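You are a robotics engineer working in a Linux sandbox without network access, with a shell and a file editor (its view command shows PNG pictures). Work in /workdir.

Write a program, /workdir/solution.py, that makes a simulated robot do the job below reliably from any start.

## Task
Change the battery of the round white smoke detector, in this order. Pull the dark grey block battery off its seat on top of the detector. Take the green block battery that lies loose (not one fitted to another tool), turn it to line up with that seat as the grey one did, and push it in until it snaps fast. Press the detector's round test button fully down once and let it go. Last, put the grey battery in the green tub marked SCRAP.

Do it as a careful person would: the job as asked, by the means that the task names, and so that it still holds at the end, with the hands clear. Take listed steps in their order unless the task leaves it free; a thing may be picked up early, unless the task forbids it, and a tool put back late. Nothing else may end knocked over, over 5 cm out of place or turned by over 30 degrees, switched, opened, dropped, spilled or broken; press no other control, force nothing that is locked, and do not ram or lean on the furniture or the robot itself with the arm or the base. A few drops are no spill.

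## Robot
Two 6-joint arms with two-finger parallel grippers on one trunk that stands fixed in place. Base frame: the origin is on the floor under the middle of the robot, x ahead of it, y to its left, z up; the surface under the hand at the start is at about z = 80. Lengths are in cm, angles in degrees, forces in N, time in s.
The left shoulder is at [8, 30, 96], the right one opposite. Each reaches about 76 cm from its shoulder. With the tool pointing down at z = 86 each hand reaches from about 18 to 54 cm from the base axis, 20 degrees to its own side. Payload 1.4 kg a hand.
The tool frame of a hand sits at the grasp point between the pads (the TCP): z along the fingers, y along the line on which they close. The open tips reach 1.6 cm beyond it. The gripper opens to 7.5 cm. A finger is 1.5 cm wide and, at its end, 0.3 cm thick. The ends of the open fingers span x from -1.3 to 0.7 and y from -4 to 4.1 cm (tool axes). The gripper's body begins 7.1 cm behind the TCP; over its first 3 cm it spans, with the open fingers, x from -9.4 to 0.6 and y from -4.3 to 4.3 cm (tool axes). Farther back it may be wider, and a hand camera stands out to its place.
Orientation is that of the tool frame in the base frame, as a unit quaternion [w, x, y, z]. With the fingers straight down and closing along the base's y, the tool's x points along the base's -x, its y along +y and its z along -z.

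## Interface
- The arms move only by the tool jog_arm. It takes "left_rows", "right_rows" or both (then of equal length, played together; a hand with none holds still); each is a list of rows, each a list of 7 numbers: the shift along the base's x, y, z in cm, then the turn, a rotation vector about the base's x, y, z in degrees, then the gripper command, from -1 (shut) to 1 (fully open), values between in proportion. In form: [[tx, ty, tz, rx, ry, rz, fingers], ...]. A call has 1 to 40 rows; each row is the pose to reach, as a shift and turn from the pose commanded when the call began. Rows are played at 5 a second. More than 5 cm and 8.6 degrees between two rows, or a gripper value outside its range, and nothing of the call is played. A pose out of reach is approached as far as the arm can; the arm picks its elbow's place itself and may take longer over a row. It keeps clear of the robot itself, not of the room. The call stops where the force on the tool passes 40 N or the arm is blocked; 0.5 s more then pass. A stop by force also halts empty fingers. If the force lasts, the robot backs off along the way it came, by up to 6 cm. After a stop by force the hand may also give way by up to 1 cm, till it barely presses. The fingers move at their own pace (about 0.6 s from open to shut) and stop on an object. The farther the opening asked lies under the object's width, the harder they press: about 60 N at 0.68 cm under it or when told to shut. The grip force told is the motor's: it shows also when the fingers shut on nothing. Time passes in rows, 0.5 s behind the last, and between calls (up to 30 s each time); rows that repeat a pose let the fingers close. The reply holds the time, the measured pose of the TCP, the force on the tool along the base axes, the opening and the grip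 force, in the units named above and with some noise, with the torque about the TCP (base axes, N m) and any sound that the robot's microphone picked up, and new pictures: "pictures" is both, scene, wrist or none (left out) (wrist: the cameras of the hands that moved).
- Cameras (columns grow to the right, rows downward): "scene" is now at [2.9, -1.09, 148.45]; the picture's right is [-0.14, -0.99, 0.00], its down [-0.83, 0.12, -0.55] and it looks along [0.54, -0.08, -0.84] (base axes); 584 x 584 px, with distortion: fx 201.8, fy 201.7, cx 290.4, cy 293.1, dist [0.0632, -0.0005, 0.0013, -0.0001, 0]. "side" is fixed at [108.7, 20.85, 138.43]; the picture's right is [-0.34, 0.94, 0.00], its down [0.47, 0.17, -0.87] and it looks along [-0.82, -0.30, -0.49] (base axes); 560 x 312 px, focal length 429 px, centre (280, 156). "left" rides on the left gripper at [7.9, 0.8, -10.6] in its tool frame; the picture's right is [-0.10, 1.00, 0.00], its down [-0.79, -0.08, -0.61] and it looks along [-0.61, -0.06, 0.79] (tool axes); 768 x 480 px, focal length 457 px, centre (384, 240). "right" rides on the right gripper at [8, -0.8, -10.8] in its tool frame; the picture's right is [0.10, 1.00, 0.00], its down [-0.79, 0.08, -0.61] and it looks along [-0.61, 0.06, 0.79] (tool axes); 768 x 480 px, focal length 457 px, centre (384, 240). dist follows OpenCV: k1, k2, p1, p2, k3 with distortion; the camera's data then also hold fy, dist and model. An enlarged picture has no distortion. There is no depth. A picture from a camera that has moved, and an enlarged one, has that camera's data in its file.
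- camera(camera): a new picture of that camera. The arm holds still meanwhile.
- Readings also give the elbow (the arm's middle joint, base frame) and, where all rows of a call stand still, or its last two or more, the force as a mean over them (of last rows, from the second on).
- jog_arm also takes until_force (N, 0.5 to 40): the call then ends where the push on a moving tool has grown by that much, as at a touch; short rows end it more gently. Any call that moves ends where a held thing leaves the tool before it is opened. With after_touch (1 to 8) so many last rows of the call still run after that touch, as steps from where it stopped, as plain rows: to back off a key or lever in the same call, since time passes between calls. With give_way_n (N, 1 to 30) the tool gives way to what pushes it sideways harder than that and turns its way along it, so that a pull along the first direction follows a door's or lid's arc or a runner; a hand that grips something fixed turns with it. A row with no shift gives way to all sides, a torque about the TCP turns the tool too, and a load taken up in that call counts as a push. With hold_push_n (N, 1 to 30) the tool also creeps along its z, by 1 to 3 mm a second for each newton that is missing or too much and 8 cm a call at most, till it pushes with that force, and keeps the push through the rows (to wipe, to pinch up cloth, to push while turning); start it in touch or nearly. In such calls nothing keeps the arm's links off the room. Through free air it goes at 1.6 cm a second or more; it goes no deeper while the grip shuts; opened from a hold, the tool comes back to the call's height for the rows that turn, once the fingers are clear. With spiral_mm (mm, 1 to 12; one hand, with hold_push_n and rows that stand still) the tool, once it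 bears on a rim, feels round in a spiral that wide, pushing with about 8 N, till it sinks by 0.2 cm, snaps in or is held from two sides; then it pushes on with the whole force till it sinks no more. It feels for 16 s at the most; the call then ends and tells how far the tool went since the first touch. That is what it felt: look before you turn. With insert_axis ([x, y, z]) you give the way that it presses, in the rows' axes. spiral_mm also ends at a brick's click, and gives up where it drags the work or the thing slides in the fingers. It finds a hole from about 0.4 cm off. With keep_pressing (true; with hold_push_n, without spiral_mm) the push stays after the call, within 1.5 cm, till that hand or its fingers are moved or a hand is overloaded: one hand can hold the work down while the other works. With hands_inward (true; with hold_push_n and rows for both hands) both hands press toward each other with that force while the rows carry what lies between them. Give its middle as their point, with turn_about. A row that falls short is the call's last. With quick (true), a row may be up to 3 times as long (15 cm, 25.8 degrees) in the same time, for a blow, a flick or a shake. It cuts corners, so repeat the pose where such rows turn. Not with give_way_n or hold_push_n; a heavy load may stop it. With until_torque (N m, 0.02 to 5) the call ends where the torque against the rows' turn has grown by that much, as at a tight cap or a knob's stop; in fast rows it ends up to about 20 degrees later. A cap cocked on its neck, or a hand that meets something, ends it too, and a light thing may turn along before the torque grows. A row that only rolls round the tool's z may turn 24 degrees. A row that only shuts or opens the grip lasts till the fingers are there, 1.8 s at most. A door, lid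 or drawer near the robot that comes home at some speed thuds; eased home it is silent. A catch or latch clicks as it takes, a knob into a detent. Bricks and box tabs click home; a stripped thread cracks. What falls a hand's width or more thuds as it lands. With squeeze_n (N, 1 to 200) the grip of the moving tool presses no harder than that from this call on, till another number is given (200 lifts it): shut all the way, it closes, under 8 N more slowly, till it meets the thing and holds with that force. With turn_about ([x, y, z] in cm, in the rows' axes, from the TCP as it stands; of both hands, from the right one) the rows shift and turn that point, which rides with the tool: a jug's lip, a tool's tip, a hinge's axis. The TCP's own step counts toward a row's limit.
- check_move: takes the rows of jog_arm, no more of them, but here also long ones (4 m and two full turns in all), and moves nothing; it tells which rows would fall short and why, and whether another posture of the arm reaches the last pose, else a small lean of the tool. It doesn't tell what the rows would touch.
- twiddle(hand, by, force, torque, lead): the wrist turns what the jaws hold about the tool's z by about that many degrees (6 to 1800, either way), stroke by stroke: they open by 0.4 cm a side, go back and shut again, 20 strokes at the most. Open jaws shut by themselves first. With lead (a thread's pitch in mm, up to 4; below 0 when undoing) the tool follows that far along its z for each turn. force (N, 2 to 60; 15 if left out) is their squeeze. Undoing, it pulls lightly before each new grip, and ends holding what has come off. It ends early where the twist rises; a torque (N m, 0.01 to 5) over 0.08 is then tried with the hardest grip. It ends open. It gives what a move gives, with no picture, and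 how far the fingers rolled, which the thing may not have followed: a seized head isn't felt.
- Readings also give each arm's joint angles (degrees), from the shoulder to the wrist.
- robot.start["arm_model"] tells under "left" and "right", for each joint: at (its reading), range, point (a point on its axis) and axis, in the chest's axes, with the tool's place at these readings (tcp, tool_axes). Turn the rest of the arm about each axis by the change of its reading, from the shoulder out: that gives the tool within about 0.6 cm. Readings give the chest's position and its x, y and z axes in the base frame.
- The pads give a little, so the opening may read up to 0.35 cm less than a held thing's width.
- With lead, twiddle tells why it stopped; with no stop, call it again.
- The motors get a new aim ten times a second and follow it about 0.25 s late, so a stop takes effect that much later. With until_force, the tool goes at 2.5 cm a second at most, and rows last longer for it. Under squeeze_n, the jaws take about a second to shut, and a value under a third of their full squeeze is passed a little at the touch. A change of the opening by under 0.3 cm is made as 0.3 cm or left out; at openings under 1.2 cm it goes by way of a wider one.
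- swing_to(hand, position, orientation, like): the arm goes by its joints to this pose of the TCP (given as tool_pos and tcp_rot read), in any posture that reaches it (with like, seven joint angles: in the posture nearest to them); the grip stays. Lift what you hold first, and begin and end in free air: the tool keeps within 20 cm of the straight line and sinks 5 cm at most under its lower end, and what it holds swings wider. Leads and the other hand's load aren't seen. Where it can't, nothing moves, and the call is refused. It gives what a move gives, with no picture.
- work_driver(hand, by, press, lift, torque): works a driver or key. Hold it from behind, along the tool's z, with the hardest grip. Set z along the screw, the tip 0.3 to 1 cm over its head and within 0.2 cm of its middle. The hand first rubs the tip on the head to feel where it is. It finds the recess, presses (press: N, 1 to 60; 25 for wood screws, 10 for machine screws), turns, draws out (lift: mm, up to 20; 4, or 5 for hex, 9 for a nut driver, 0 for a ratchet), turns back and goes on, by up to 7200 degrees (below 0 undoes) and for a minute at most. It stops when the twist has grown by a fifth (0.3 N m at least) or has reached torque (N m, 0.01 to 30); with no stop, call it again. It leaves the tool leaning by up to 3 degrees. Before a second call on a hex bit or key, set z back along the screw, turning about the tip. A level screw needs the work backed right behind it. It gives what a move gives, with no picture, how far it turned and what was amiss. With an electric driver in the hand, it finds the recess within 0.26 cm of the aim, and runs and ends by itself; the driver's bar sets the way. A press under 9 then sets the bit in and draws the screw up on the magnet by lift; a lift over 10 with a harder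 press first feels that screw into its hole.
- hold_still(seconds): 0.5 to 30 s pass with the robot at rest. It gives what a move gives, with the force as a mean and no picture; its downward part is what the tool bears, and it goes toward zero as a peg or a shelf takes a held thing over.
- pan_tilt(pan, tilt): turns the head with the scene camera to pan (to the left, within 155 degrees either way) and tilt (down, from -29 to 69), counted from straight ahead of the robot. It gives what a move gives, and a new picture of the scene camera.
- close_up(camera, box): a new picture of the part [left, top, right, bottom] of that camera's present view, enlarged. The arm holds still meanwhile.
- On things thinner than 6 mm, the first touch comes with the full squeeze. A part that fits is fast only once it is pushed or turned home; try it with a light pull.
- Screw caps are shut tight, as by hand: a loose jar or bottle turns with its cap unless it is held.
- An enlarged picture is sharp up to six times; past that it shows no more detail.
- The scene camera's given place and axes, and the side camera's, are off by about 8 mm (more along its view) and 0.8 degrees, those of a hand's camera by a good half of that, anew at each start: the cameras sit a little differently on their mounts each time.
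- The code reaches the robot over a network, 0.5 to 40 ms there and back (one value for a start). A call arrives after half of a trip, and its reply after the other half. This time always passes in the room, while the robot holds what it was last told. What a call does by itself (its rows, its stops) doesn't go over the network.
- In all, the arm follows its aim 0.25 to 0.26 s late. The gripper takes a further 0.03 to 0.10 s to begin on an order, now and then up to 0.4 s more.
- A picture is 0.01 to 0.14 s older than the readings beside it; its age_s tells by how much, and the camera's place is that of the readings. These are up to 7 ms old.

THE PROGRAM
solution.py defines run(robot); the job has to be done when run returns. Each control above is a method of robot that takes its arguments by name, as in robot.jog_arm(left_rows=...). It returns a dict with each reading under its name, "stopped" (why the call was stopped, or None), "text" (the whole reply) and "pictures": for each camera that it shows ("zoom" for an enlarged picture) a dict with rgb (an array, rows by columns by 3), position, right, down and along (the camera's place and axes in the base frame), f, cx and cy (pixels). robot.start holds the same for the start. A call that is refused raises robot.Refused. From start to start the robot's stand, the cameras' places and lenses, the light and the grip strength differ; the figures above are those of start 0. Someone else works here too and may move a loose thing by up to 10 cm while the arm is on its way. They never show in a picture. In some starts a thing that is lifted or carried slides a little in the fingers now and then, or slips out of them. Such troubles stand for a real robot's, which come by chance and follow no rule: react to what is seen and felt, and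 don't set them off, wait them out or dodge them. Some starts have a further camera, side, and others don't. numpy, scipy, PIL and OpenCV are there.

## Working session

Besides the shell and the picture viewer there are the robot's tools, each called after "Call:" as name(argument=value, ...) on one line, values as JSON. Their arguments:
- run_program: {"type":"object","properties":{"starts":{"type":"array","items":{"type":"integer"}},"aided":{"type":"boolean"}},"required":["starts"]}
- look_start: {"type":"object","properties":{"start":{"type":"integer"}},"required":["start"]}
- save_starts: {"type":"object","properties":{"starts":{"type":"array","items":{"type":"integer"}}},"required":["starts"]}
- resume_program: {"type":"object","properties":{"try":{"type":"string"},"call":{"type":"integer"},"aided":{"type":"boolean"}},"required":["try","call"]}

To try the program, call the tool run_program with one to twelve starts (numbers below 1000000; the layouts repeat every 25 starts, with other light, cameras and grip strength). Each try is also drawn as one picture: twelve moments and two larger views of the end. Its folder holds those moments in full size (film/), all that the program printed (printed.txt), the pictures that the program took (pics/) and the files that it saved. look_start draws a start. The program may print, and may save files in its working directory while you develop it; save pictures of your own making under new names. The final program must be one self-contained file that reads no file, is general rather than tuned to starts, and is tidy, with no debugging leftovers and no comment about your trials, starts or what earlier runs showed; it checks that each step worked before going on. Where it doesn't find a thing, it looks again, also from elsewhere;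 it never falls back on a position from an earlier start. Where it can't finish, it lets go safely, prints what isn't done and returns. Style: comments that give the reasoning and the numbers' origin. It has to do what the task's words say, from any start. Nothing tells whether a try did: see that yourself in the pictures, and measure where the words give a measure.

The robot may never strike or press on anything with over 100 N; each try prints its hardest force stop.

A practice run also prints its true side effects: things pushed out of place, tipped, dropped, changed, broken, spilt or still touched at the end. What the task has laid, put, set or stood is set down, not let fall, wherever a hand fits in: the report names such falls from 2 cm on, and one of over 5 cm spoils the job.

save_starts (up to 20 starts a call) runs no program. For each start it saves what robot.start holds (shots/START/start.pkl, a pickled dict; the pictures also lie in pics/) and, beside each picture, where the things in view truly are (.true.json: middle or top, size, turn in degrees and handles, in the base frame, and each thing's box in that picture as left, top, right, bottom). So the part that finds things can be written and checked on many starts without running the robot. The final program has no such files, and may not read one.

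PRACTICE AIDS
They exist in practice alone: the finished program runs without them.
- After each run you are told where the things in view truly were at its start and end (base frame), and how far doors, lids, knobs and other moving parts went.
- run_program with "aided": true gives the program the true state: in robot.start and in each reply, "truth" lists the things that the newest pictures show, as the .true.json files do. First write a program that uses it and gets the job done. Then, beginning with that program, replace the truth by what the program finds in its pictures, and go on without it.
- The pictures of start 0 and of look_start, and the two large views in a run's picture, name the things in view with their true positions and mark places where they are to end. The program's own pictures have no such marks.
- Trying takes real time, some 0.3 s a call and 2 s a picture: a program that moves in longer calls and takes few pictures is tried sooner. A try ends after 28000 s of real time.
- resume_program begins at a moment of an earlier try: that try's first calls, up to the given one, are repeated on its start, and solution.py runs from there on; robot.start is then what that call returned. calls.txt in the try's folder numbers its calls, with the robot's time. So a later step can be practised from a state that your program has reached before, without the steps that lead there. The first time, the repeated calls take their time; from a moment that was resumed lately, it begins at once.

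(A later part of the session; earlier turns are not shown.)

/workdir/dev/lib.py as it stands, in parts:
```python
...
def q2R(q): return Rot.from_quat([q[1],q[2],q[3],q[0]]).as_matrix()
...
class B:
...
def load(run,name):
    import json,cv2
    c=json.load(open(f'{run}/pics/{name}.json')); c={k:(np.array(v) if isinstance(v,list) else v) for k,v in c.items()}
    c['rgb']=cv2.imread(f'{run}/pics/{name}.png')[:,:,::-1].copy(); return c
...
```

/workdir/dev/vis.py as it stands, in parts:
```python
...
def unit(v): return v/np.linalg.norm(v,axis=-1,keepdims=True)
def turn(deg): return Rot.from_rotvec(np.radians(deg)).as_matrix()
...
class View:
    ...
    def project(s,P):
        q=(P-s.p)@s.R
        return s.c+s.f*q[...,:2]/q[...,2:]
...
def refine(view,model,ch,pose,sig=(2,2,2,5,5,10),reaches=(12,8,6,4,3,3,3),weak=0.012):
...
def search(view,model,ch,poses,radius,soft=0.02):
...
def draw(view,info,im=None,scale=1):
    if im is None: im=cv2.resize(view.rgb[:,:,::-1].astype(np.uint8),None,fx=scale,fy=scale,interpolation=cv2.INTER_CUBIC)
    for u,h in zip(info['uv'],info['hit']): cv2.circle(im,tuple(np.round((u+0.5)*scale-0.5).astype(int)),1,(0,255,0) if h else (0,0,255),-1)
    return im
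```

```bash
cd /workdir; cat dev/vis.py; cat solution.py
```

```text
import cv2, numpy as np
from scipy.spatial.transform import Rotation as Rot
UP=np.array([0,0,1.])
def unit(v): return v/np.linalg.norm(v,axis=-1,keepdims=True)
def turn(deg): return Rot.from_rotvec(np.radians(deg)).as_matrix()
def rotvec(R): return np.degrees(Rot.from_matrix(R).as_rotvec())

class View:
    def __init__(s,pic):
        s.rgb=pic['rgb'].astype(np.float32); s.f=pic['f']; s.c=np.array([pic['cx'],pic['cy']])-0.5
        s.p=np.array(pic['position'],float)
        s.R=Rot.from_matrix(np.c_[pic['right'],pic['down'],pic['along']]).as_matrix()
        s.h,s.w=s.rgb.shape[:2]
        r,g,b=cv2.split(cv2.GaussianBlur(s.rgb,(0,0),0.7))
        s.ch={'light':np.log(0.3*r+0.55*g+0.15*b+40),'green':-(g-0.65*r-0.35*b)/(r+g+b+60)*3}
        s.free=np.ones((s.h,s.w),np.uint8)
    def project(s,P):
        q=(P-s.p)@s.R
        return s.c+s.f*q[...,:2]/q[...,2:]
    def rays(s,uv):
        uv=np.asarray(uv,float)
        return np.concatenate([(uv-s.c)/s.f,np.ones(uv.shape[:-1]+(1,))],-1)@s.R.T
    def on_level(s,uv,z):
        d=s.rays(uv); return s.p+d*(z-s.p[2])/d[...,2:]

def box_edges(eye,half,r=0.,step=0.15,margin=0.1):
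    """rows: point, tangent, outward"""
    out=[]; core=np.array(half)-r
    for a in range(3):
        b,c=(a+1)%3,(a+2)%3
        n=max(1,int(round(2*(core[a]-margin)/step)))
        for sb in (-1,1):
            for sc in (-1,1):
                mid=np.zeros(3); mid[b]=sb*core[b]; mid[c]=sc*core[c]
                if (sb*eye[b]>half[b])==(sc*eye[c]>half[c]): continue
                t=np.eye(3)[a]; m=unit(np.cross(t,mid-eye)); m*=np.sign(m@mid)
                X=mid+r*m+np.outer((np.arange(n)+0.5)/n*2-1,t)*max(core[a]-margin,0)
                out.append(np.stack([X,np.tile(t,(n,1)),np.tile(m,(n,1))],1))
    return np.concatenate(out)
def ring(centre,r,n):
    a=(np.arange(n)+0.5)*2*np.pi/n; o=np.c_[np.cos(a),np.sin(a),0*a]
    return np.stack([centre+r*o,np.cross(UP,o),o],1)
S=dict(bx=2.3,by=1.3,bz=0.85,br=0.15, sr=5.55,sw=0.15,sz0=0.5,sz1=1.7,st=0.05,sa=0., rr=4.6,rz=3.0,hr=5.48,hz=2.2,fr=5.48,
       lx=2.2,ly=-1.2,lr=0.38,lz=3.15, ur=1.1,uz=3.9,uy=-2.2,ue=0.15, seatx=0.,seaty=2.,seatz=3.93)
def battery(eye,S=S):
    e=box_edges(eye,(S['bx'],S['by'],S['bz']),S['br'])
    return [('bat',e,1)]
def detector(eye,S=S):
    parts=[]; sl=[]
    for k in range(24):
        R=turn([0,0,15*k+S['sa']]); c=R@[S['sr']-S['st']/2,0,(S['sz0']+S['sz1'])/2]
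        if unit(eye-c)@R[:,0]<0.15: continue
        e=box_edges((eye-c)@R,(S['st']/2,S['sw'],(S['sz1']-S['sz0'])/2),0,0.25,0.1)
        e=e[np.abs(e[:,1,0])<0.5]@R.T; e[:,0]+=c; sl.append(e)
    parts.append(('slots',np.concatenate(sl),1))
    def facing(e,nz=0.): return np.sum(unit(eye-e[:,0])*unit(e[:,2]+nz*UP),1)
    parts.append(('rim',ring(UP*S['rz'],S['rr'],96),0))
    e=ring(UP*S['hz'],S['hr'],96); parts.append(('shoulder',e[(facing(e)<0)&(facing(e,(S['hr']-S['rr'])/(S['rz']-S['hz']))>0.1)],0))
    e=ring(UP*0,S['fr'],72); parts.append(('foot',e[facing(e)>0.15],0))
    e=ring(np.array([S['lx'],S['ly'],3]),S['lr'],20); near=facing(e)>0; e[~near,0,2]=S['lz']; parts.append(('lamp',e,1))
    e=ring(np.array([0,S['uy'],3]),S['ur'],32); far=facing(e)<0
    m=unit(np.cross(e[:,1],e[:,0]+UP*0.8-eye)); m*=np.sign(np.sum(m*(e[:,2]+UP),1))[:,None]
    e[far,0]+=((S['uz']-3-S['ue'])*UP+S['ue']*(m-e[:,2]))[far]
    parts.append(('button',e,0))
    return parts

def template(view,model,pose):
    p,R=pose; parts=model((view.p-p)@R)
    e=np.concatenate([x[1] for x in parts])@R.T; X=e[:,0]+p
    pol=np.concatenate([np.full(len(x[1]),x[2]) for x in parts]); part=np.concatenate([np.full(len(x[1]),i) for i,x in enumerate(parts)])
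    uv=view.project(X); t=unit(view.project(X+0.01*e[:,1])-uv); n=np.c_[-t[:,1],t[:,0]]
    n*=np.where(np.sum(n*(view.project(X+0.01*e[:,2])-uv),1)<0,-1,1)[:,None]
    return X,uv,n,pol,part
def measure(view,ch,uv,n,pol,reach):
    d=np.arange(-reach-2,reach+3); t=np.c_[-n[:,1],n[:,0]]
    prof=0
    for k in (-2,0,2):
        g=(uv[:,None]+d[None,:,None]*n[:,None]+k*t[:,None]).astype(np.float32)
        prof=prof+cv2.remap(view.ch[ch],g[...,0],g[...,1],cv2.INTER_LINEAR,borderMode=cv2.BORDER_REPLICATE)/3
    gr=(prof[:,2:]-prof[:,:-2])/2; gr=np.where(pol[:,None]==0,np.abs(gr),gr)
    a,b,c=gr[:,:-2],gr[:,1:-1],gr[:,2:]; d=d[2:-2]
    sc=np.where((b>=a)&(b>c)&(b>0),b,0)*np.exp(-0.5*(d/(0.7*reach))**2)
    k=sc.argmax(1); i=np.arange(len(k)); a,b,c=a[i,k],b[i,k],c[i,k]
    return d[k]+0.5*(a-c)/np.minimum(a-2*b+c,-1e-9), np.where(sc[i,k]>0,b,0)
def inside(view,uv,m=3):
    ok=(uv[:,0]>m)&(uv[:,0]<view.w-1-m)&(uv[:,1]>m)&(uv[:,1]<view.h-1-m)
    ij=np.where(ok[:,None],np.round(uv),0).astype(int)
    return ok&(view.free[ij[:,1],ij[:,0]]>0)
def refine(view,model,ch,pose,sig=(2,2,2,5,5,10),reaches=(12,8,6,4,3,3,3),weak=0.012):
    p,R=pose; p0,R0=pose; W=np.diag(1/np.array(sig,float)**2)
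    for reach in reaches:
        X,uv,n,pol,part=template(view,model,(p,R)); ok=inside(view,uv)
        X,uv,n,pol,part=X[ok],uv[ok],n[ok],pol[ok],part[ok]
        d,g=measure(view,ch,uv,n,pol,reach)
        moves=np.concatenate([np.tile(np.eye(3)[:,None],(1,len(X),1)),np.cross(np.eye(3)[:,None],X-p)*np.pi/180])
        J=np.sum((view.project(X+1e-3*moves)-uv)*n,2).T/1e-3
        e=np.r_[p0-p,rotvec(R0@R.T)]; x=np.zeros(6)
        for s in np.linspace(reach/2,max(reach/5,0.8),4):
            w=g**2/(g**2+weak**2)/(1+((d-J@x)/s)**2)**2/(4*s*s)
            H=J.T@(w[:,None]*J)+W; x=np.linalg.solve(H,J.T@(w*d)+W@e)
        p=p+x[:3]; R=turn(x[3:])@R
    res=d-J@x; hit=(np.abs(res)<1.5)&(g>weak)
    return (p,R),dict(hit=hit,part=part,res=res,g=g,uv=uv,n=n,d=d,cov=np.linalg.inv(H),w=w,J=J)
def search(view,model,ch,poses,radius,soft=0.02):
    k=2
    im=cv2.GaussianBlur(view.ch[ch],(0,0),1.2); gx=cv2.Sobel(im,cv2.CV_32F,1,0)/8; gy=cv2.Sobel(im,cv2.CV_32F,0,1)/8
    norm=(np.hypot(gx,gy)+soft); r=radius//k; maps={}; best=(-1,None,None)
    for pose in poses:
        X,uv,n,pol,part=template(view,model,pose); tot=np.zeros((2*r+1,2*r+1),np.float32)
        for (u,v),b,pl in zip(np.round(uv/k).astype(int),np.round(np.arctan2(n[:,1],n[:,0])/np.pi*8).astype(int)%16,pol):
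            if (b,pl) not in maps:
                m=(gx*np.cos(b*np.pi/8)+gy*np.sin(b*np.pi/8))/norm; m=np.abs(m) if pl==0 else np.maximum(m,0)
                m=cv2.dilate((m**3*view.free).astype(np.float32),np.ones((5,5),np.uint8))[::k,::k]; maps[b,pl]=np.pad(m-m.mean(),2*r)
            m=maps[b,pl]
            if -r<=u<m.shape[1]-3*r and -r<=v<m.shape[0]-3*r: tot+=m[v+r:v+3*r+1,u+r:u+3*r+1]
        j,i=np.unravel_index(tot.argmax(),tot.shape); sc=tot.max()/len(uv)
        if sc>best[0]: best=(sc,pose,k*np.array([i-r,j-r]))
    sc,(p,R),sh=best
    a=unit(p-view.p); b=unit(view.rays(view.project(p)+sh)); Q=turn(np.degrees(np.cross(a,b)))
    return (view.p+Q@(p-view.p),Q@R),sc
def draw(view,info,im=None,scale=1):
    if im is None: im=cv2.resize(view.rgb[:,:,::-1].astype(np.uint8),None,fx=scale,fy=scale,interpolation=cv2.INTER_CUBIC)
    for u,h in zip(info['uv'],info['hit']): cv2.circle(im,tuple(np.round((u+0.5)*scale-0.5).astype(int)),1,(0,255,0) if h else (0,0,255),-1)
    return im
import sys; sys.path.insert(0,'/workdir/dev')
from mot import *
def run(robot):
    c=Cell(robot); L=c.L
    det=np.array(c.truth('smoke detector')['centre'])+[0,0,1.5]
    def zoom(P,r):
        cam=c.last['pictures']['left']; uv=proj(cam,P)[0]; s=457*r/((P-cam['position'])@cam['along'])
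        robot.close_up(camera='left',box=[int(max(0,uv[0]-s*1.6)),int(max(0,uv[1]-s)),int(min(768,uv[0]+s*1.6)),int(min(480,uv[1]+s))])
    L.send([42,25,94],ori(0,20))
    for off,R in (([-6,1,7],ori(0,20)),([-5,2,4],ori(0,25)),([-3,2,4],ori(0,25)),([-1,2,4],ori(0,25)),([-5,6,5],ori(-30,20)),([-9,0,4],ori(0,35)),([-3,6,8],ori(-25,10))):
        L.send(det+off,R,pictures='wrist'); zoom(det,5.5)
    for off,R in (([-4,13,3],ori(0,25)),([-1,13,1.5],ori(0,25)),([-2,16,1.5],ori(-30,15))):
        L.send(det+off,R,pictures='wrist'); zoom(det+[0,13,-2.2],2.8)
```

```bash
cd /workdir; ls shots/0 shots/0/pics; cat shots/0/pics/000_scene.true.json | python3 -c "
import json,sys
d=json.load(sys.stdin)
for t in (d if isinstance(d,list) else d['things']): print(t)
"; cat shots/0/pics/000_scene.json; cat dev/mont.py
```

```text
shots/0:
pics
start.pkl

shots/0/pics:
000_left.json
000_left.png
000_left.true.json
000_right.json
000_right.png
000_right.true.json
000_scene.json
000_scene.png
000_scene.true.json
000_side.json
000_side.png
000_side.true.json
{'name': 'smoke detector', 'centre': [50.0, 10.0, 81.5], 'size': [11.0, 11.0, 3.0], 'yaw': 0.0, 'tilt': 0, 'foot_top_z': [80.0, 83.0], 'box': [231, 281, 261, 307]}
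{'name': 'smoke detector test button', 'centre': [50.0, 7.8, 83.4], 'handles': [[50.0, 7.8, 83.9]], 'moves': 'slides', 'axis': [0.0, 0.0, -1.0], 'now': -0.0, 'shut_open': [0.0, 0.4], 'box': [248, 287, 254, 293]}
{'name': 'grey block battery', 'centre': [50.0, 12.0, 83.9], 'size': [4.6, 2.6, 1.7], 'yaw': 0.0, 'tilt': 0, 'foot_top_z': [83.1, 84.8], 'box': [236, 284, 243, 297]}
{'name': 'green offcut tub', 'centre': [52.0, -18.0, 83.5], 'size': [20.0, 14.0, 7.0], 'yaw': -90.0, 'tilt': 0, 'foot_top_z': [80.0, 87.0], 'box': [287, 256, 344, 300]}
{'name': 'green block battery', 'centre': [50.0, 23.0, 80.8], 'size': [4.6, 2.6, 1.7], 'yaw': 0.0, 'tilt': 0, 'foot_top_z': [80.0, 81.7], 'box': [208, 292, 217, 305]}
{'name': 'pipe offcut', 'centre': [49.2, -21.0, 81.1], 'size': [5.0, 1.5, 1.5], 'yaw': -81.0, 'tilt': 15, 'foot_top_z': [80.2, 82.0], 'box': [317, 283, 330, 286]}
{'name': 'pipe offcut', 'centre': [52.2, -20.9, 81.1], 'size': [5.0, 1.5, 1.5], 'yaw': -63.0, 'tilt': 15, 'foot_top_z': [80.2, 82.0], 'box': [315, 276, 327, 285]}
{'name': 'pipe offcut', 'centre': [49.2, -14.0, 81.1], 'size': [5.0, 1.5, 1.5], 'yaw': -90.0, 'tilt': 15, 'foot_top_z': [80.2, 82.0], 'box': [300, 286, 312, 289]}
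{'name': 'pipe offcut', 'centre': [52.2, -13.9, 81.1], 'size': [5.0, 1.5, 1.5], 'yaw': -72.0, 'tilt': 15, 'foot_top_z': [80.2, 82.0], 'box': [298, 278, 311, 286]}
{'name': 'pipe offcut', 'centre': [55.2, -13.9, 81.1], 'size': [5.0, 1.5, 1.5], 'yaw': -54.0, 'tilt': 15, 'foot_top_z': [80.2, 82.0], 'box': [298, 272, 309, 281]}
{'name': 'oak moulding', 'centre': [67.0, -39.0, 84.0], 'size': [12.0, 7.0, 8.0], 'yaw': -90.0, 'tilt': 0, 'foot_top_z': [80.0, 88.0], 'box': [338, 234, 360, 258]}
{'name': 'fixing batten', 'centre': [68.0, 37.0, 82.2], 'size': [30.0, 9.0, 4.4], 'yaw': -90.0, 'tilt': 0, 'foot_top_z': [80.0, 84.4], 'box': [135, 250, 219, 281]}
{'name': 'skirting sample', 'centre': [67.5, -16.0, 85.9], 'size': [20.0, 8.0, 11.8], 'yaw': -90.0, 'tilt': 0, 'foot_top_z': [80.0, 91.8], 'box': [279, 228, 327, 265]}
{'name': 'stud offcut', 'centre': [68.0, 12.0, 83.1], 'size': [14.0, 9.0, 6.3], 'yaw': -90.0, 'tilt': 0, 'foot_top_z': [80.0, 86.3], 'box': [221, 243, 257, 272]}
{'name': 'claw hammer', 'centre': [80.8, 31.3, 81.6], 'size': [31.4, 13.6, 3.2], 'yaw': -90.0, 'tilt': 1, 'foot_top_z': [79.8, 83.4], 'box': [168, 231, 233, 252]}
{'name': 'dowel joint block', 'centre': [81.0, -20.0, 82.0], 'size': [6.0, 6.0, 4.0], 'yaw': -90.0, 'tilt': 0, 'foot_top_z': [80.0, 84.0], 'box': [299, 225, 313, 230]}
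{"position": [2.9, -1.09, 148.45], "right": [-0.143, -0.9897, 0.0], "down": [-0.8294, 0.1198, -0.5457], "along": [0.5401, -0.078, -0.838], "f": 201.8, "cx": 290.4, "cy": 293.1, "fy": 201.7, "dist": [0.0632, -0.0005, 0.0013, -0.0001, 0], "model": "radial", "age_s": 0.016}import sys,cv2,numpy as np
# usage: mont.py out cols width files...
out,cols,w=sys.argv[1],int(sys.argv[2]),int(sys.argv[3])
ims=[]
for f in sys.argv[4:]:
    im=cv2.imread(f); im=cv2.resize(im,(w,int(im.shape[0]*w/im.shape[1])),interpolation=cv2.INTER_AREA)
    cv2.putText(im,'/'.join(f.split('/')[-3::2])[:-4],(3,12),0,0.4,(0,255,255),1); ims.append(im)
rows=[]
for i in range(0,len(ims),cols):
    r=ims[i:i+cols]; h=max(x.shape[0] for x in r)
    r=[np.pad(x,((0,h-x.shape[0]),(0,0),(0,0))) for x in r]+[np.zeros((h,w,3),np.uint8)]*(cols-len(r))
    rows.append(np.hstack(r))
cv2.imwrite(out,np.vstack(rows))
```

View /workdir/start0/pics/000_scene.png

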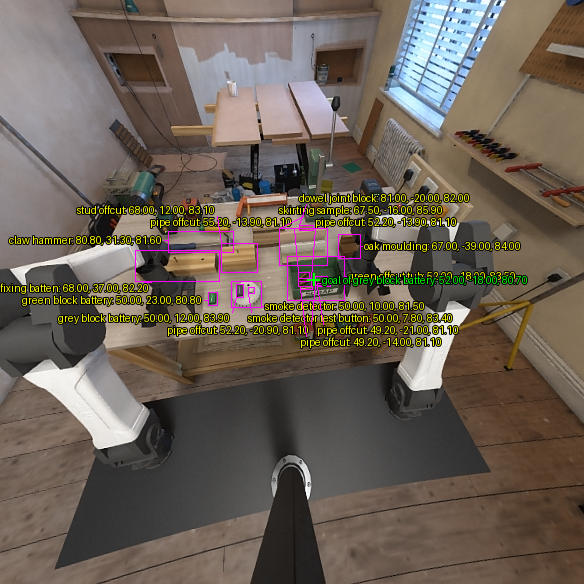

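View /workdir/start0/pics/000_left.png

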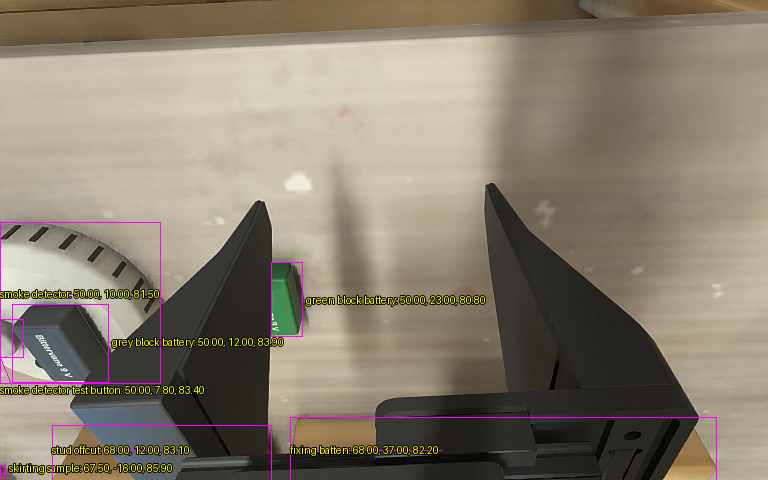

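```bash
cd /workdir; python3 -c "
import pickle
d=pickle.load(open('shots/0/start.pkl','rb'))
for h in ('left','right'): print(d['arm_model'][h])
print([k for k in d])
"; ls runs/011_start0/pics | grep png | tr '\n' ' '; cat runs/011_start0/calls.txt | cut -c1-110 | head -60 | tail -5
```

```text
{'at': [0.24, 26.71, 0.0, 93.14, 60.08, 90.38, -0.29], 'range': [[-148.0, 173.0], [-88.0, 118.0], [0.0, 0.0], [2.0, 175.0], [-88.0, 88.0], [2.0, 178.0], [-118.0, 118.0]], 'point': [[6.0, 30.0, -4.09], [8.0, 29.99, 0.0], [8.0, 29.99, 0.0], [19.87, 29.94, 23.58], [44.1, 29.84, 16.59], [48.06, 29.82, 9.2], [44.12, 29.86, 5.66]], 'axis': [[0.0, 0.0, -1.0], [0.0042, 1.0, 0.0], [0.0, 0.0, 0.0], [0.0042, 1.0, 0.0], [0.0042, 1.0, 0.0], [1.0, -0.0042, 0.0012], [-0.0012, -0.0067, 1.0]], 'slides': [False, False, False, False, False, False, False], 'tcp': [39.73, 29.99, -7.44], 'tool_axes': [[-1.0, 0.0093, -0.0012], [0.0093, 0.9999, 0.0067], [0.0012, 0.0067, -1.0]]}
{'at': [-0.3, 26.73, 0.0, 93.22, 59.7, 89.61, -0.36], 'range': [[-148.0, 173.0], [-88.0, 118.0], [0.0, 0.0], [2.0, 175.0], [-88.0, 88.0], [2.0, 178.0], [-118.0, 118.0]], 'point': [[6.0, -30.0, -4.09], [8.0, -30.01, 0.0], [8.0, -30.01, 0.0], [19.87, -30.07, 23.58], [44.1, -30.2, 16.55], [48.09, -30.22, 9.17], [44.17, -30.17, 5.62]], 'axis': [[0.0, 0.0, 1.0], [0.0052, 1.0, 0.0], [0.0, 0.0, 0.0], [0.0052, 1.0, 0.0], [0.0052, 1.0, 0.0], [-1.0, 0.0052, -0.0062], [0.0062, 0.0068, -1.0]], 'slides': [False, False, False, False, False, False, False], 'tcp': [39.85, -30.09, -7.51], 'tool_axes': [[-1.0, -0.0011, -0.0062], [-0.0012, 1.0, 0.0068], [0.0062, 0.0068, -1.0]]}
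['stopped', 'text', 'clock', 'left_tool_pos', 'left_tcp_rot', 'left_contact_force', 'left_moment', 'left_width', 'left_finger_force', 'left_joint angles', 'left_elbow', 'right_tool_pos', 'right_tcp_rot', 'right_contact_force', 'right_moment', 'right_width', 'right_finger_force', 'right_joint angles', 'right_elbow', 'chest position', 'chest axes', 'head pan, tilt', 'pictures', 'arm_model']
000_left.png 000_right.png 000_scene.png 000_side.png 017_zoom.png 027_zoom.png 028_left.png 039_zoom.png 040_left.png 056_left.png 058_left.png 44 55.2 s jog_arm
45 56.2 s jog_arm
46 57.7 s jog_arm
47 59.1 s jog_arm
48 60.8 s jog_arm
```

```bash
cd /workdir; python3 dev/mont.py view/m.png 2 768 shots/1/pics/000_left.png shots/1/pics/000_right.png shots/6/pics/000_left.png shots/6/pics/000_right.png
```

```text
(no output)
```

View /workdir/view/m.png

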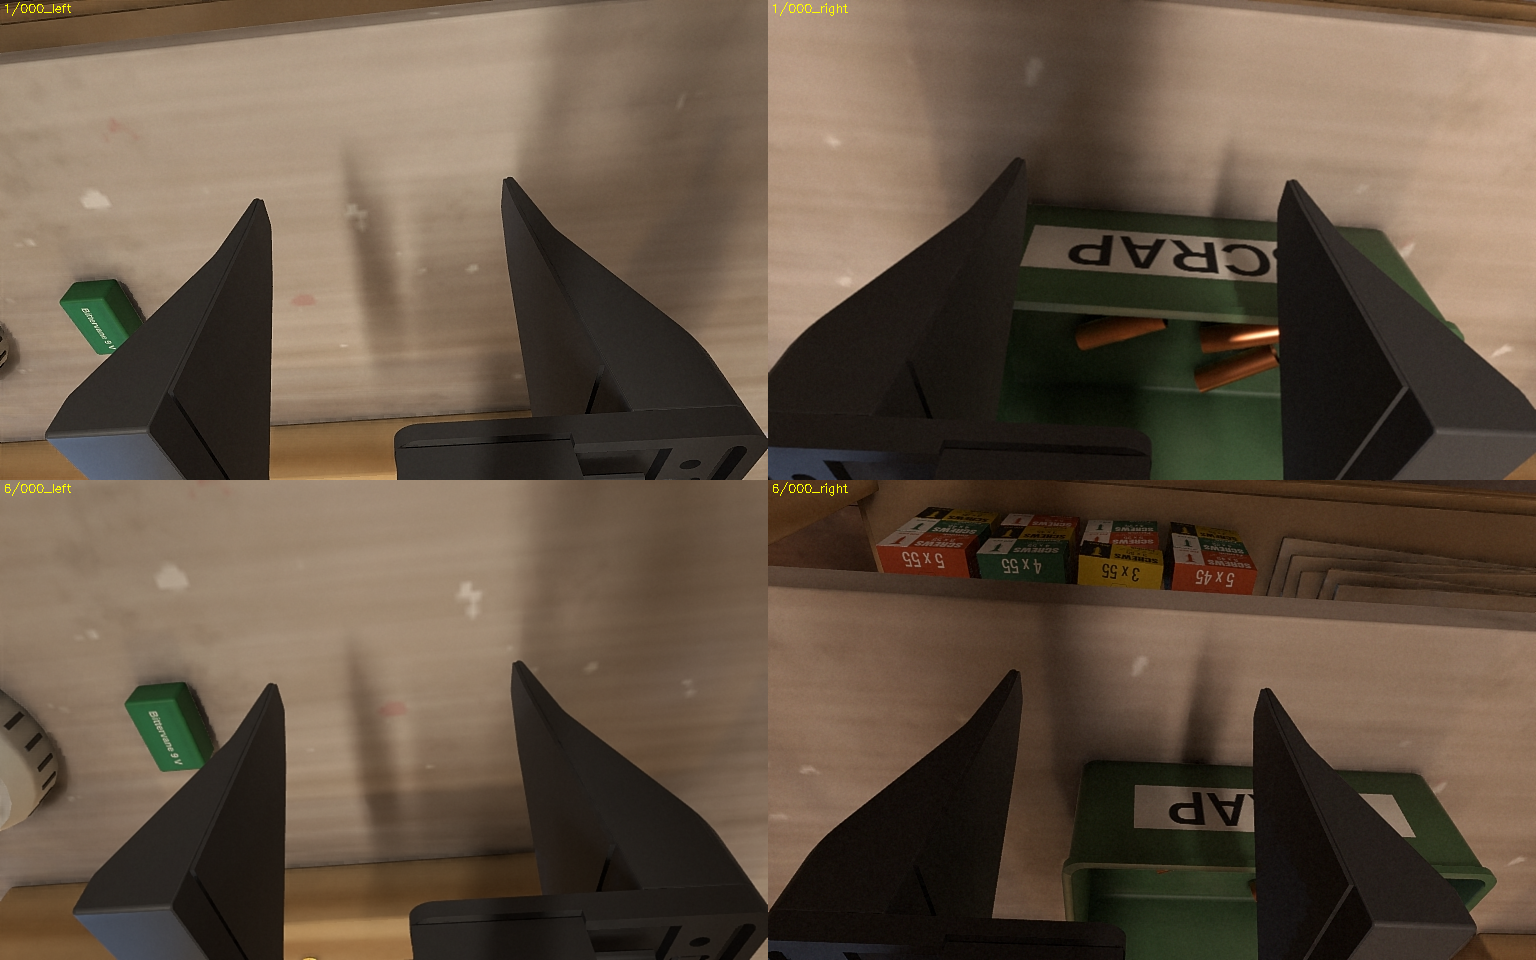

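```bash
cd /workdir; python3 dev/mont.py view/m.png 2 768 runs/011_start0/pics/{028,040,056,058}_left.png
```

```text
(no output)
```

View /workdir/view/m.png

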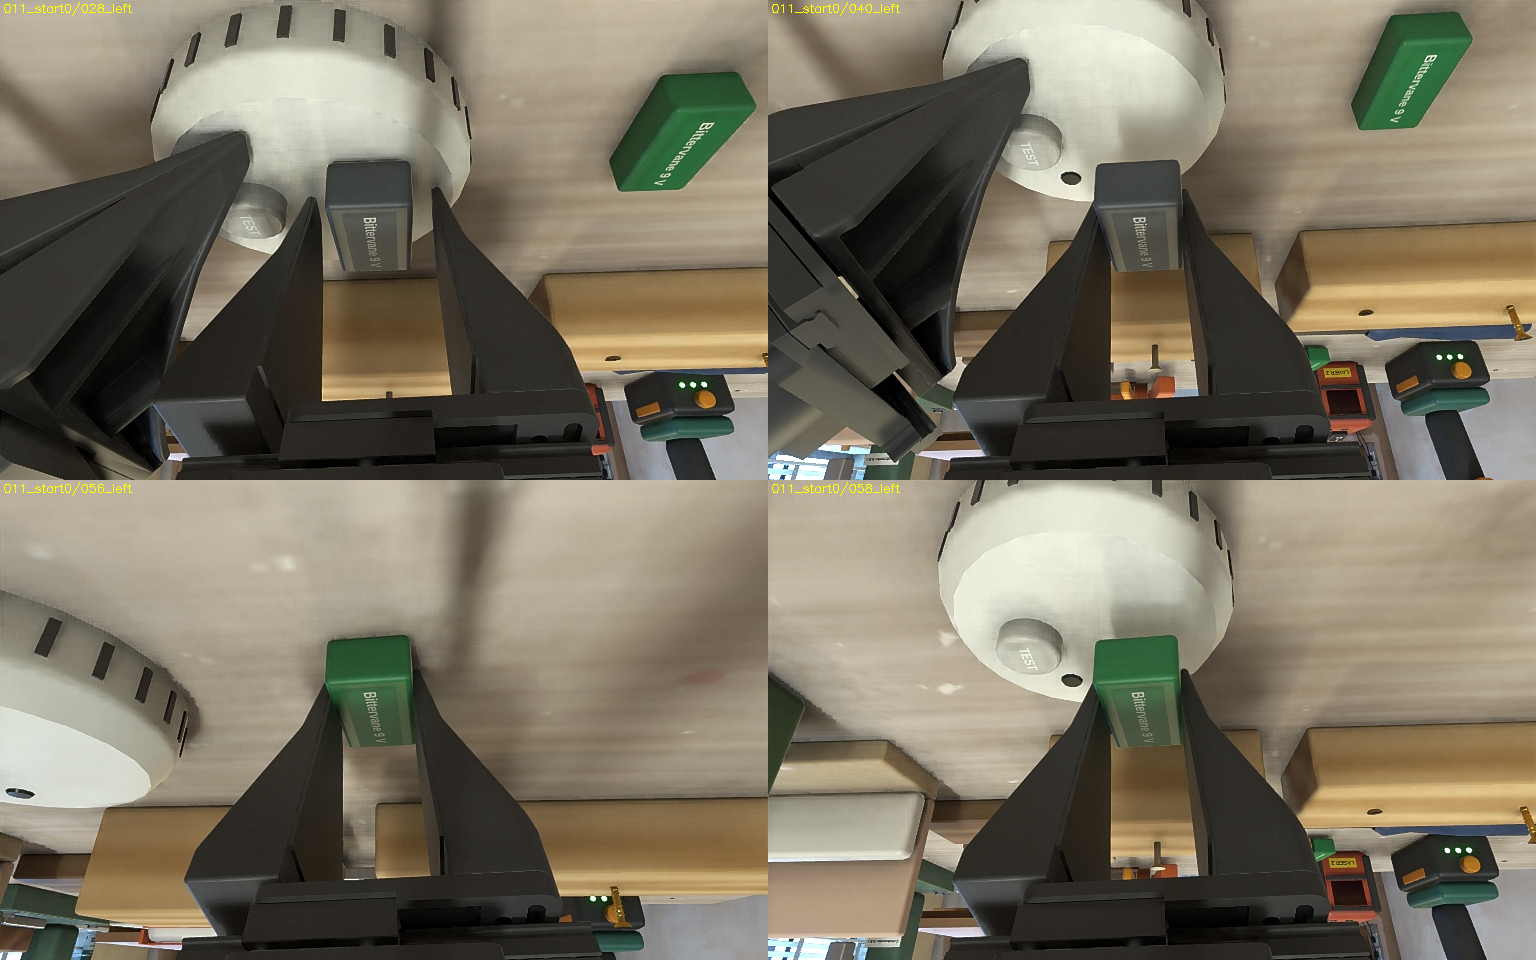

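```bash
cd /workdir/dev; cat > cal3.py <<'E'
from lib import *
from vis import *
from scipy.optimize import least_squares
d=pickle.load(open('../shots/0/start.pkl','rb'))
v=View(d['pictures']['left']); tp=np.array(d['left_tool_pos']); tR=q2R(d['left_tcp_rot'])
print((v.p-tp)@tR, tR.T@v.R)
def tri(obs):
    def f(x):
        return np.concatenate([v.project(tp+tR@np.array([x[0]+.0,s*(x[1]+w/2),x[2]])+tR@np.array([0,x[3],0]))-uv for s,w,uv in obs])
    r=least_squares(f,[0,0,0,0]); return r.x,np.abs(r.fun).max()
for n,o in dict(tip=[(261,201),(491,184),(313,198),(436,188)],ik=[(271,228),(485,198),(322,222),(433,203)],ok=[(215,261),(529,231),(275,255),(465,235)],sh=[(88,376),(641,322),(165,372),(552,327)]).items():
    print(n,tri(list(zip((-1,1,-1,1),(7.5,7.5,3.9,3.9),o))))
import cv2
ims=[]
for s in (0,1):
  im=cv2.imread(f'../shots/{s}/pics/000_left.png'); 
  ims.append(cv2.resize((np.clip(im[160:330,170:620].astype(float)/255,0,1)**0.6*255).astype(np.uint8),None,fx=3,fy=3,interpolation=cv2.INTER_CUBIC))
cv2.imwrite('../view/m.png',np.vstack(ims))
E
python3 cal3.py
```

```text
[  7.77   0.68 -10.62] [[-0.1  -0.79 -0.61]
 [ 0.99 -0.08 -0.06]
 [-0.   -0.61  0.79]]
tip (array([-0.28,  0.12,  2.44, -0.45]), np.float64(1.6516910403511247))
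ik (array([-1.12,  0.  ,  2.49, -0.46]), np.float64(6.348720778391822))
ok (array([-0.35,  0.82, -0.3 , -0.57]), np.float64(3.1367996396332387))
sh (array([-0.02,  2.27, -4.28, -0.75]), np.float64(10.160799321024683))
```

View /workdir/view/m.png

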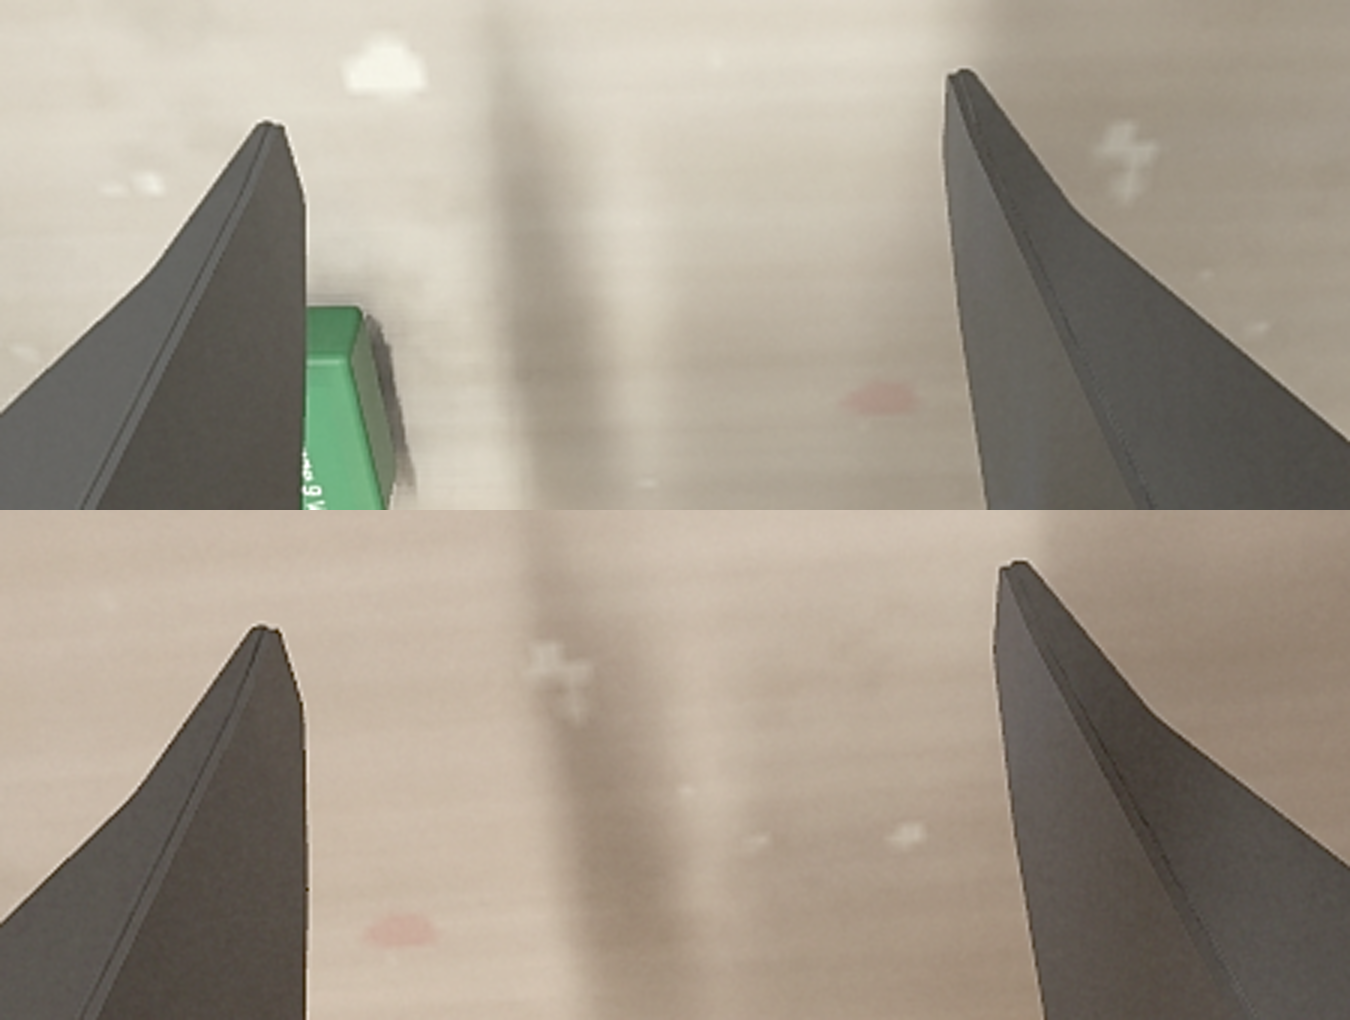

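```bash
cd /workdir/dev; cat > cal3.py <<'E'
from lib import *
from vis import *
from scipy.optimize import least_squares
from scipy.sparse import lil_matrix
import cv2
V=np.array([[0.6,2.35,-4.6],[0.2,0.8,-1.0],[0.25,0.25,1.7],[0.25,0,1.7],[-0.9,0,1.5],[-2.3,0,-3.]])
P=[]
for s in range(40):
    d=pickle.load(open(f'../shots/{s}/start.pkl','rb'))
    for h in ('left','right'):
        v=View(d['pictures'][h]); P.append(dict(v=v,tp=np.array(d[h+'_tool_pos']),tR=q2R(d[h+'_tcp_rot']),w=d[h+'_width'],s=s,h=h))
print(np.array([(p['v'].p-p['tp'])@p['tR'] for p in P[::2]]).mean(0),np.array([(p['v'].p-p['tp'])@p['tR'] for p in P[::2]]).std(0))
def line(a,b,out,step=0.12):
    n=max(2,int(np.linalg.norm(b-a)/step)); t=unit(b-a)
    return np.stack([a+np.outer((np.arange(n)+0.5)/n,b-a),np.tile(t,(n,1)),np.tile(out,(n,1))],1)
def fingers(V,w):
    def model(eye):
        parts=[]
        for s in (-1,1):
            W=(V+[0,w/2,0])*[1,s,1]
            for i,o in enumerate(([0,1,0],[0,1,0],[1,0,1],[0,-1,0],[0,-1,0])):
                parts.append((i,line(W[i],W[i+1],np.array(o)*[1,s,1.]),1))
        return parts
    return model
def fit(p,V):
    m=fingers(V,p['w']); v=p['v']; a=unit(p['tp']-v.p)
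    pose,sc=search(v,m,'light',[(p['tp']+k*a,p['tR']) for k in (-1.2,-.8,-.4,0,.4,.8,1.2)],50)
    pose,info=refine(v,m,'light',pose,sig=(1,1,1,.4,.4,.4),reaches=(10,6,4,3,3))
    return pose,info,sc
for it in range(3):
    obs=[]
    for p in P:
        pose,info,sc=fit(p,V); p['pose']=pose; p['info']=info; p['sc']=sc
        ok=(info['g']>0.03)&(np.abs(info['res'])<(3 if it==0 else 1.5))
        p['pts']=(info['uv']+info['n']*info['d'][:,None])[ok]; p['part']=info['part'][ok]
    print('hit',np.sort([p['info']['hit'].mean() for p in P])[[0,1,2,5,10,40,70]])
    G=[p for p in P if p['info']['hit'].mean()>0.5]
    def res(x,p,V):
        v=p['v']; R=turn(x[3:])@p['tR']; o=v.p+turn(x[3:])@(p['tp']+p['tR']@x[:3]-v.p)
        A=np.concatenate([((V+[0,p['w']/2,0])*[1,s,1])[:-1] for s in (-1,1)]); B=np.concatenate([((V+[0,p['w']/2,0])*[1,s,1])[1:] for s in (-1,1)])
        a=v.project(A@R.T+o)[p['part']]; t=unit(v.project(B@R.T+o)[p['part']]-a); e=p['pts']-a
        return np.r_[(e[:,0]*t[:,1]-e[:,1]*t[:,0])/1.5,x[:3]/0.35,x[3:]/0.35]
    free=np.ones((6,3),bool); free[3:,1]=False; V0=V.copy()
    def f(x):
        W=V0.copy(); W[free]=x[:15]
        return np.concatenate([res(x[15+6*i:21+6*i],p,W) for i,p in enumerate(G)]+[(W-V0).ravel()/1.0])
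    x0=np.r_[V[free],np.concatenate([np.r_[(p['pose'][0]-p['tp'])@p['tR'],0,0,0] for p in G])]
    n=len(f(x0)); Sp=lil_matrix((n,len(x0))); Sp[:,:15]=1; k=0
    for i,p in enumerate(G):
        m=len(p['pts'])+6; Sp[k:k+m,15+6*i:21+6*i]=1; k+=m
    from scipy.optimize._numdiff import approx_derivative, group_columns
    Sp=Sp.tocsr(); gr=group_columns(Sp); x=x0
    for _ in range(4):
        J=approx_derivative(f,x,method='2-point',abs_step=1e-5,sparsity=(Sp,gr)); r=f(x)
        x=x-np.linalg.solve((J.T@J).toarray(),J.T@r)
    V=V0.copy(); V[free]=x[:15]; X=x[15:].reshape(-1,6)
    print(V, 'rms',np.std(f(x))*1.5,'mean',X.mean(0),'std',X.std(0))
for h in ('left','right'): print(h,X[[p['h']==h for p in G]].mean(0))
print(np.abs(X).max(0))
o=np.argsort([p['info']['hit'].mean() for p in P])
cv2.imwrite('../view/m.png',np.vstack([np.hstack([draw(P[i]['v'],P[i]['info'])[100:420] for i in o[k:k+2]]) for k in (0,2,60)]))
E
time python3 cal3.py
```

```text
[  7.97   0.76 -10.78] [0.09 0.09 0.03]
hit [0.27 0.3  0.31 0.36 0.38 0.41 0.45]Traceback (most recent call last):
  File "/workdir/dev/cal3.py", line 47, in <module>
    x0=np.r_[V[free],np.concatenate([np.r_[(p['pose'][0]-p['tp'])@p['tR'],0,0,0] for p in G])]
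                     ~~~~~~~~~~~~~~^^^^^^^^^^^^^^^^^^^^^^^^^^^^^^^^^^^^^^^^^^^^^^^^^^^^^^^^^^
ValueError: need at least one array to concatenate

real	0m4.910s
user	0m4.021s
sys	0m1.047s
```

View /workdir/view/m.png

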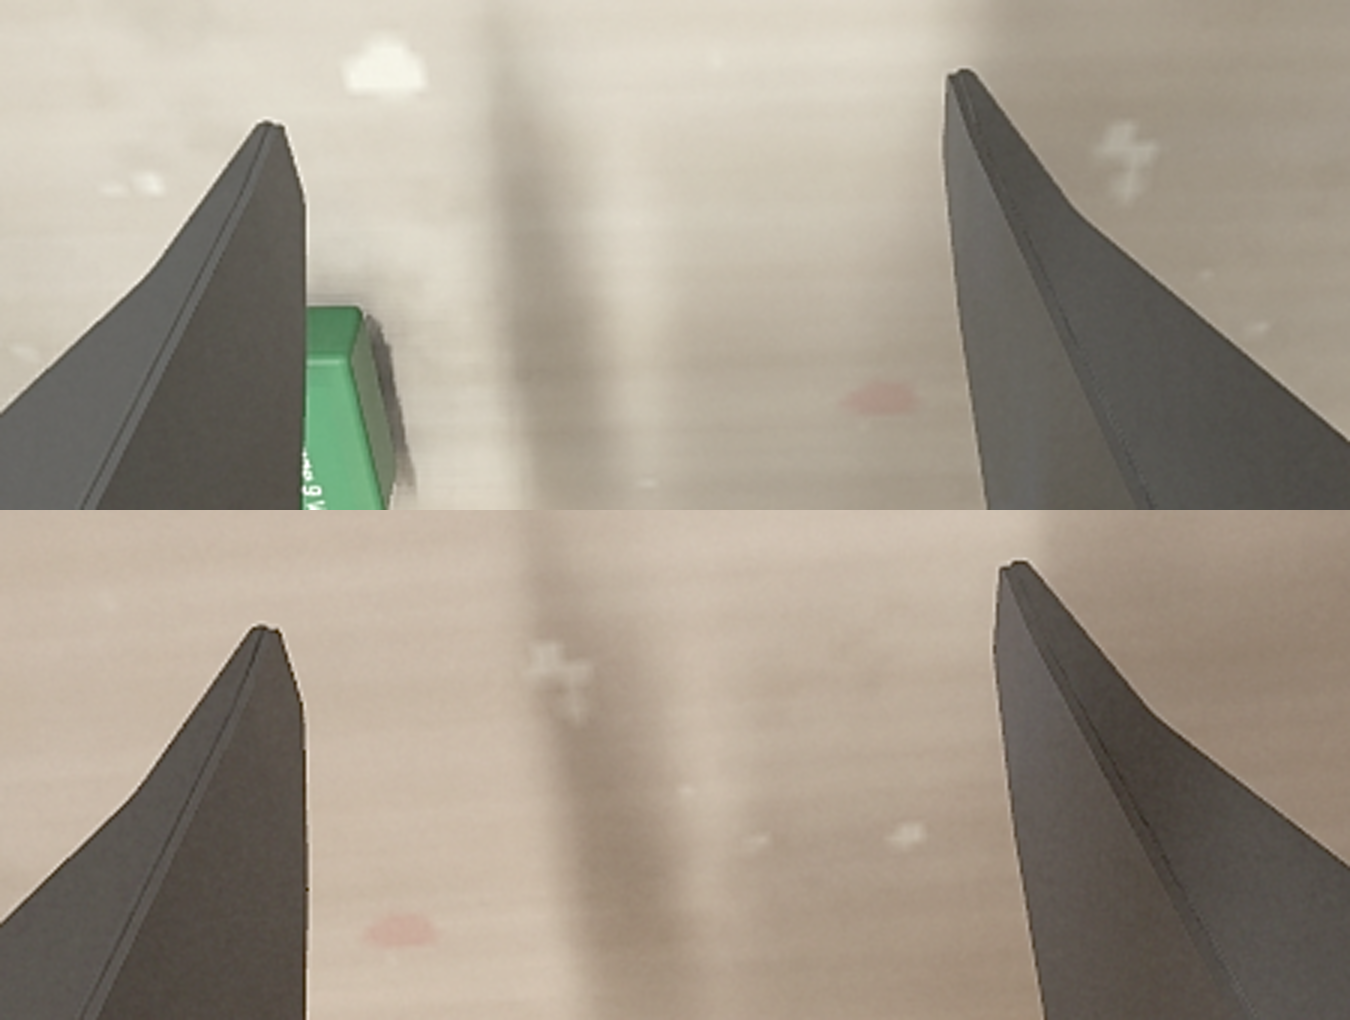

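```bash
cd /workdir/dev; cat > /tmp/i.py <<'E'
import sys; sys.path.insert(0,'/workdir/dev')
from lib import *
from vis import *
from scipy.optimize import least_squares
d=pickle.load(open('../shots/0/start.pkl','rb'))
v=View(d['pictures']['left']); tp=np.array(d['left_tool_pos']); tR=q2R(d['left_tcp_rot'])
L=np.array([(170,297.7),(221.7,249.3),(256,201.3),(264.3,202.3),(271.3,228.3),(271,330)])
Rr=np.array([(620,306.7),(530,231),(493.3,183.3),(486,185),(484.7,210),(499.3,330)])
def f(x):
    V=x[3:].reshape(6,3); out=[]
    for s,pts in ((-1,L),(1,Rr)):
        uv=v.project(tp+((V+[0,3.75,0])*[1,s,1]+x[:3])@tR.T); e=uv-pts
        if s==1:
            for i,j in ((0,1),(5,4)):
                t=unit(uv[i]-uv[j]); e[i]-=t*(e[i]@t)
        out.append(e.ravel())
    return np.r_[np.concatenate(out),V[3:,1]*100,(V[2]-[0.25,0.28,1.6])*50,(V[3]-[0.25,0,1.6])*50,x[:3]/5]
r=least_squares(f,np.r_[0,0,0,np.array([[0.6,2.35,-4.6],[0.2,0.8,-1.0],[0.25,0.25,1.7],[0.25,0,1.7],[-0.9,0,1.5],[-2.3,0,-3.]]).ravel()])
print(r.x[:3],r.x[3:].reshape(6,3).round(2).tolist(),r.fun)
E
python3 /tmp/i.py
```

```text
[-0.59 -0.49  0.92] [[151387277.72, -108898707.38, -145846143.96], [0.27, 0.67, -1.2], [0.26, 0.28, 1.61], [0.24, 0.0, 1.59], [-0.78, 0.0, 1.52], [-2.95, -0.0, -1.3]] [ 14.96  24.08   0.54   6.77   0.25   1.68  -0.13   0.56  -0.08  -0.3    0.13   0.    12.88 -31.82  -3.48   0.84   0.35  -0.88  -0.68  -1.27  -0.05   0.3    0.2   -0.02   0.1    0.01  -0.03   0.39
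  -0.2    0.27  -0.39   0.05  -0.27  -0.12  -0.1    0.18]
```

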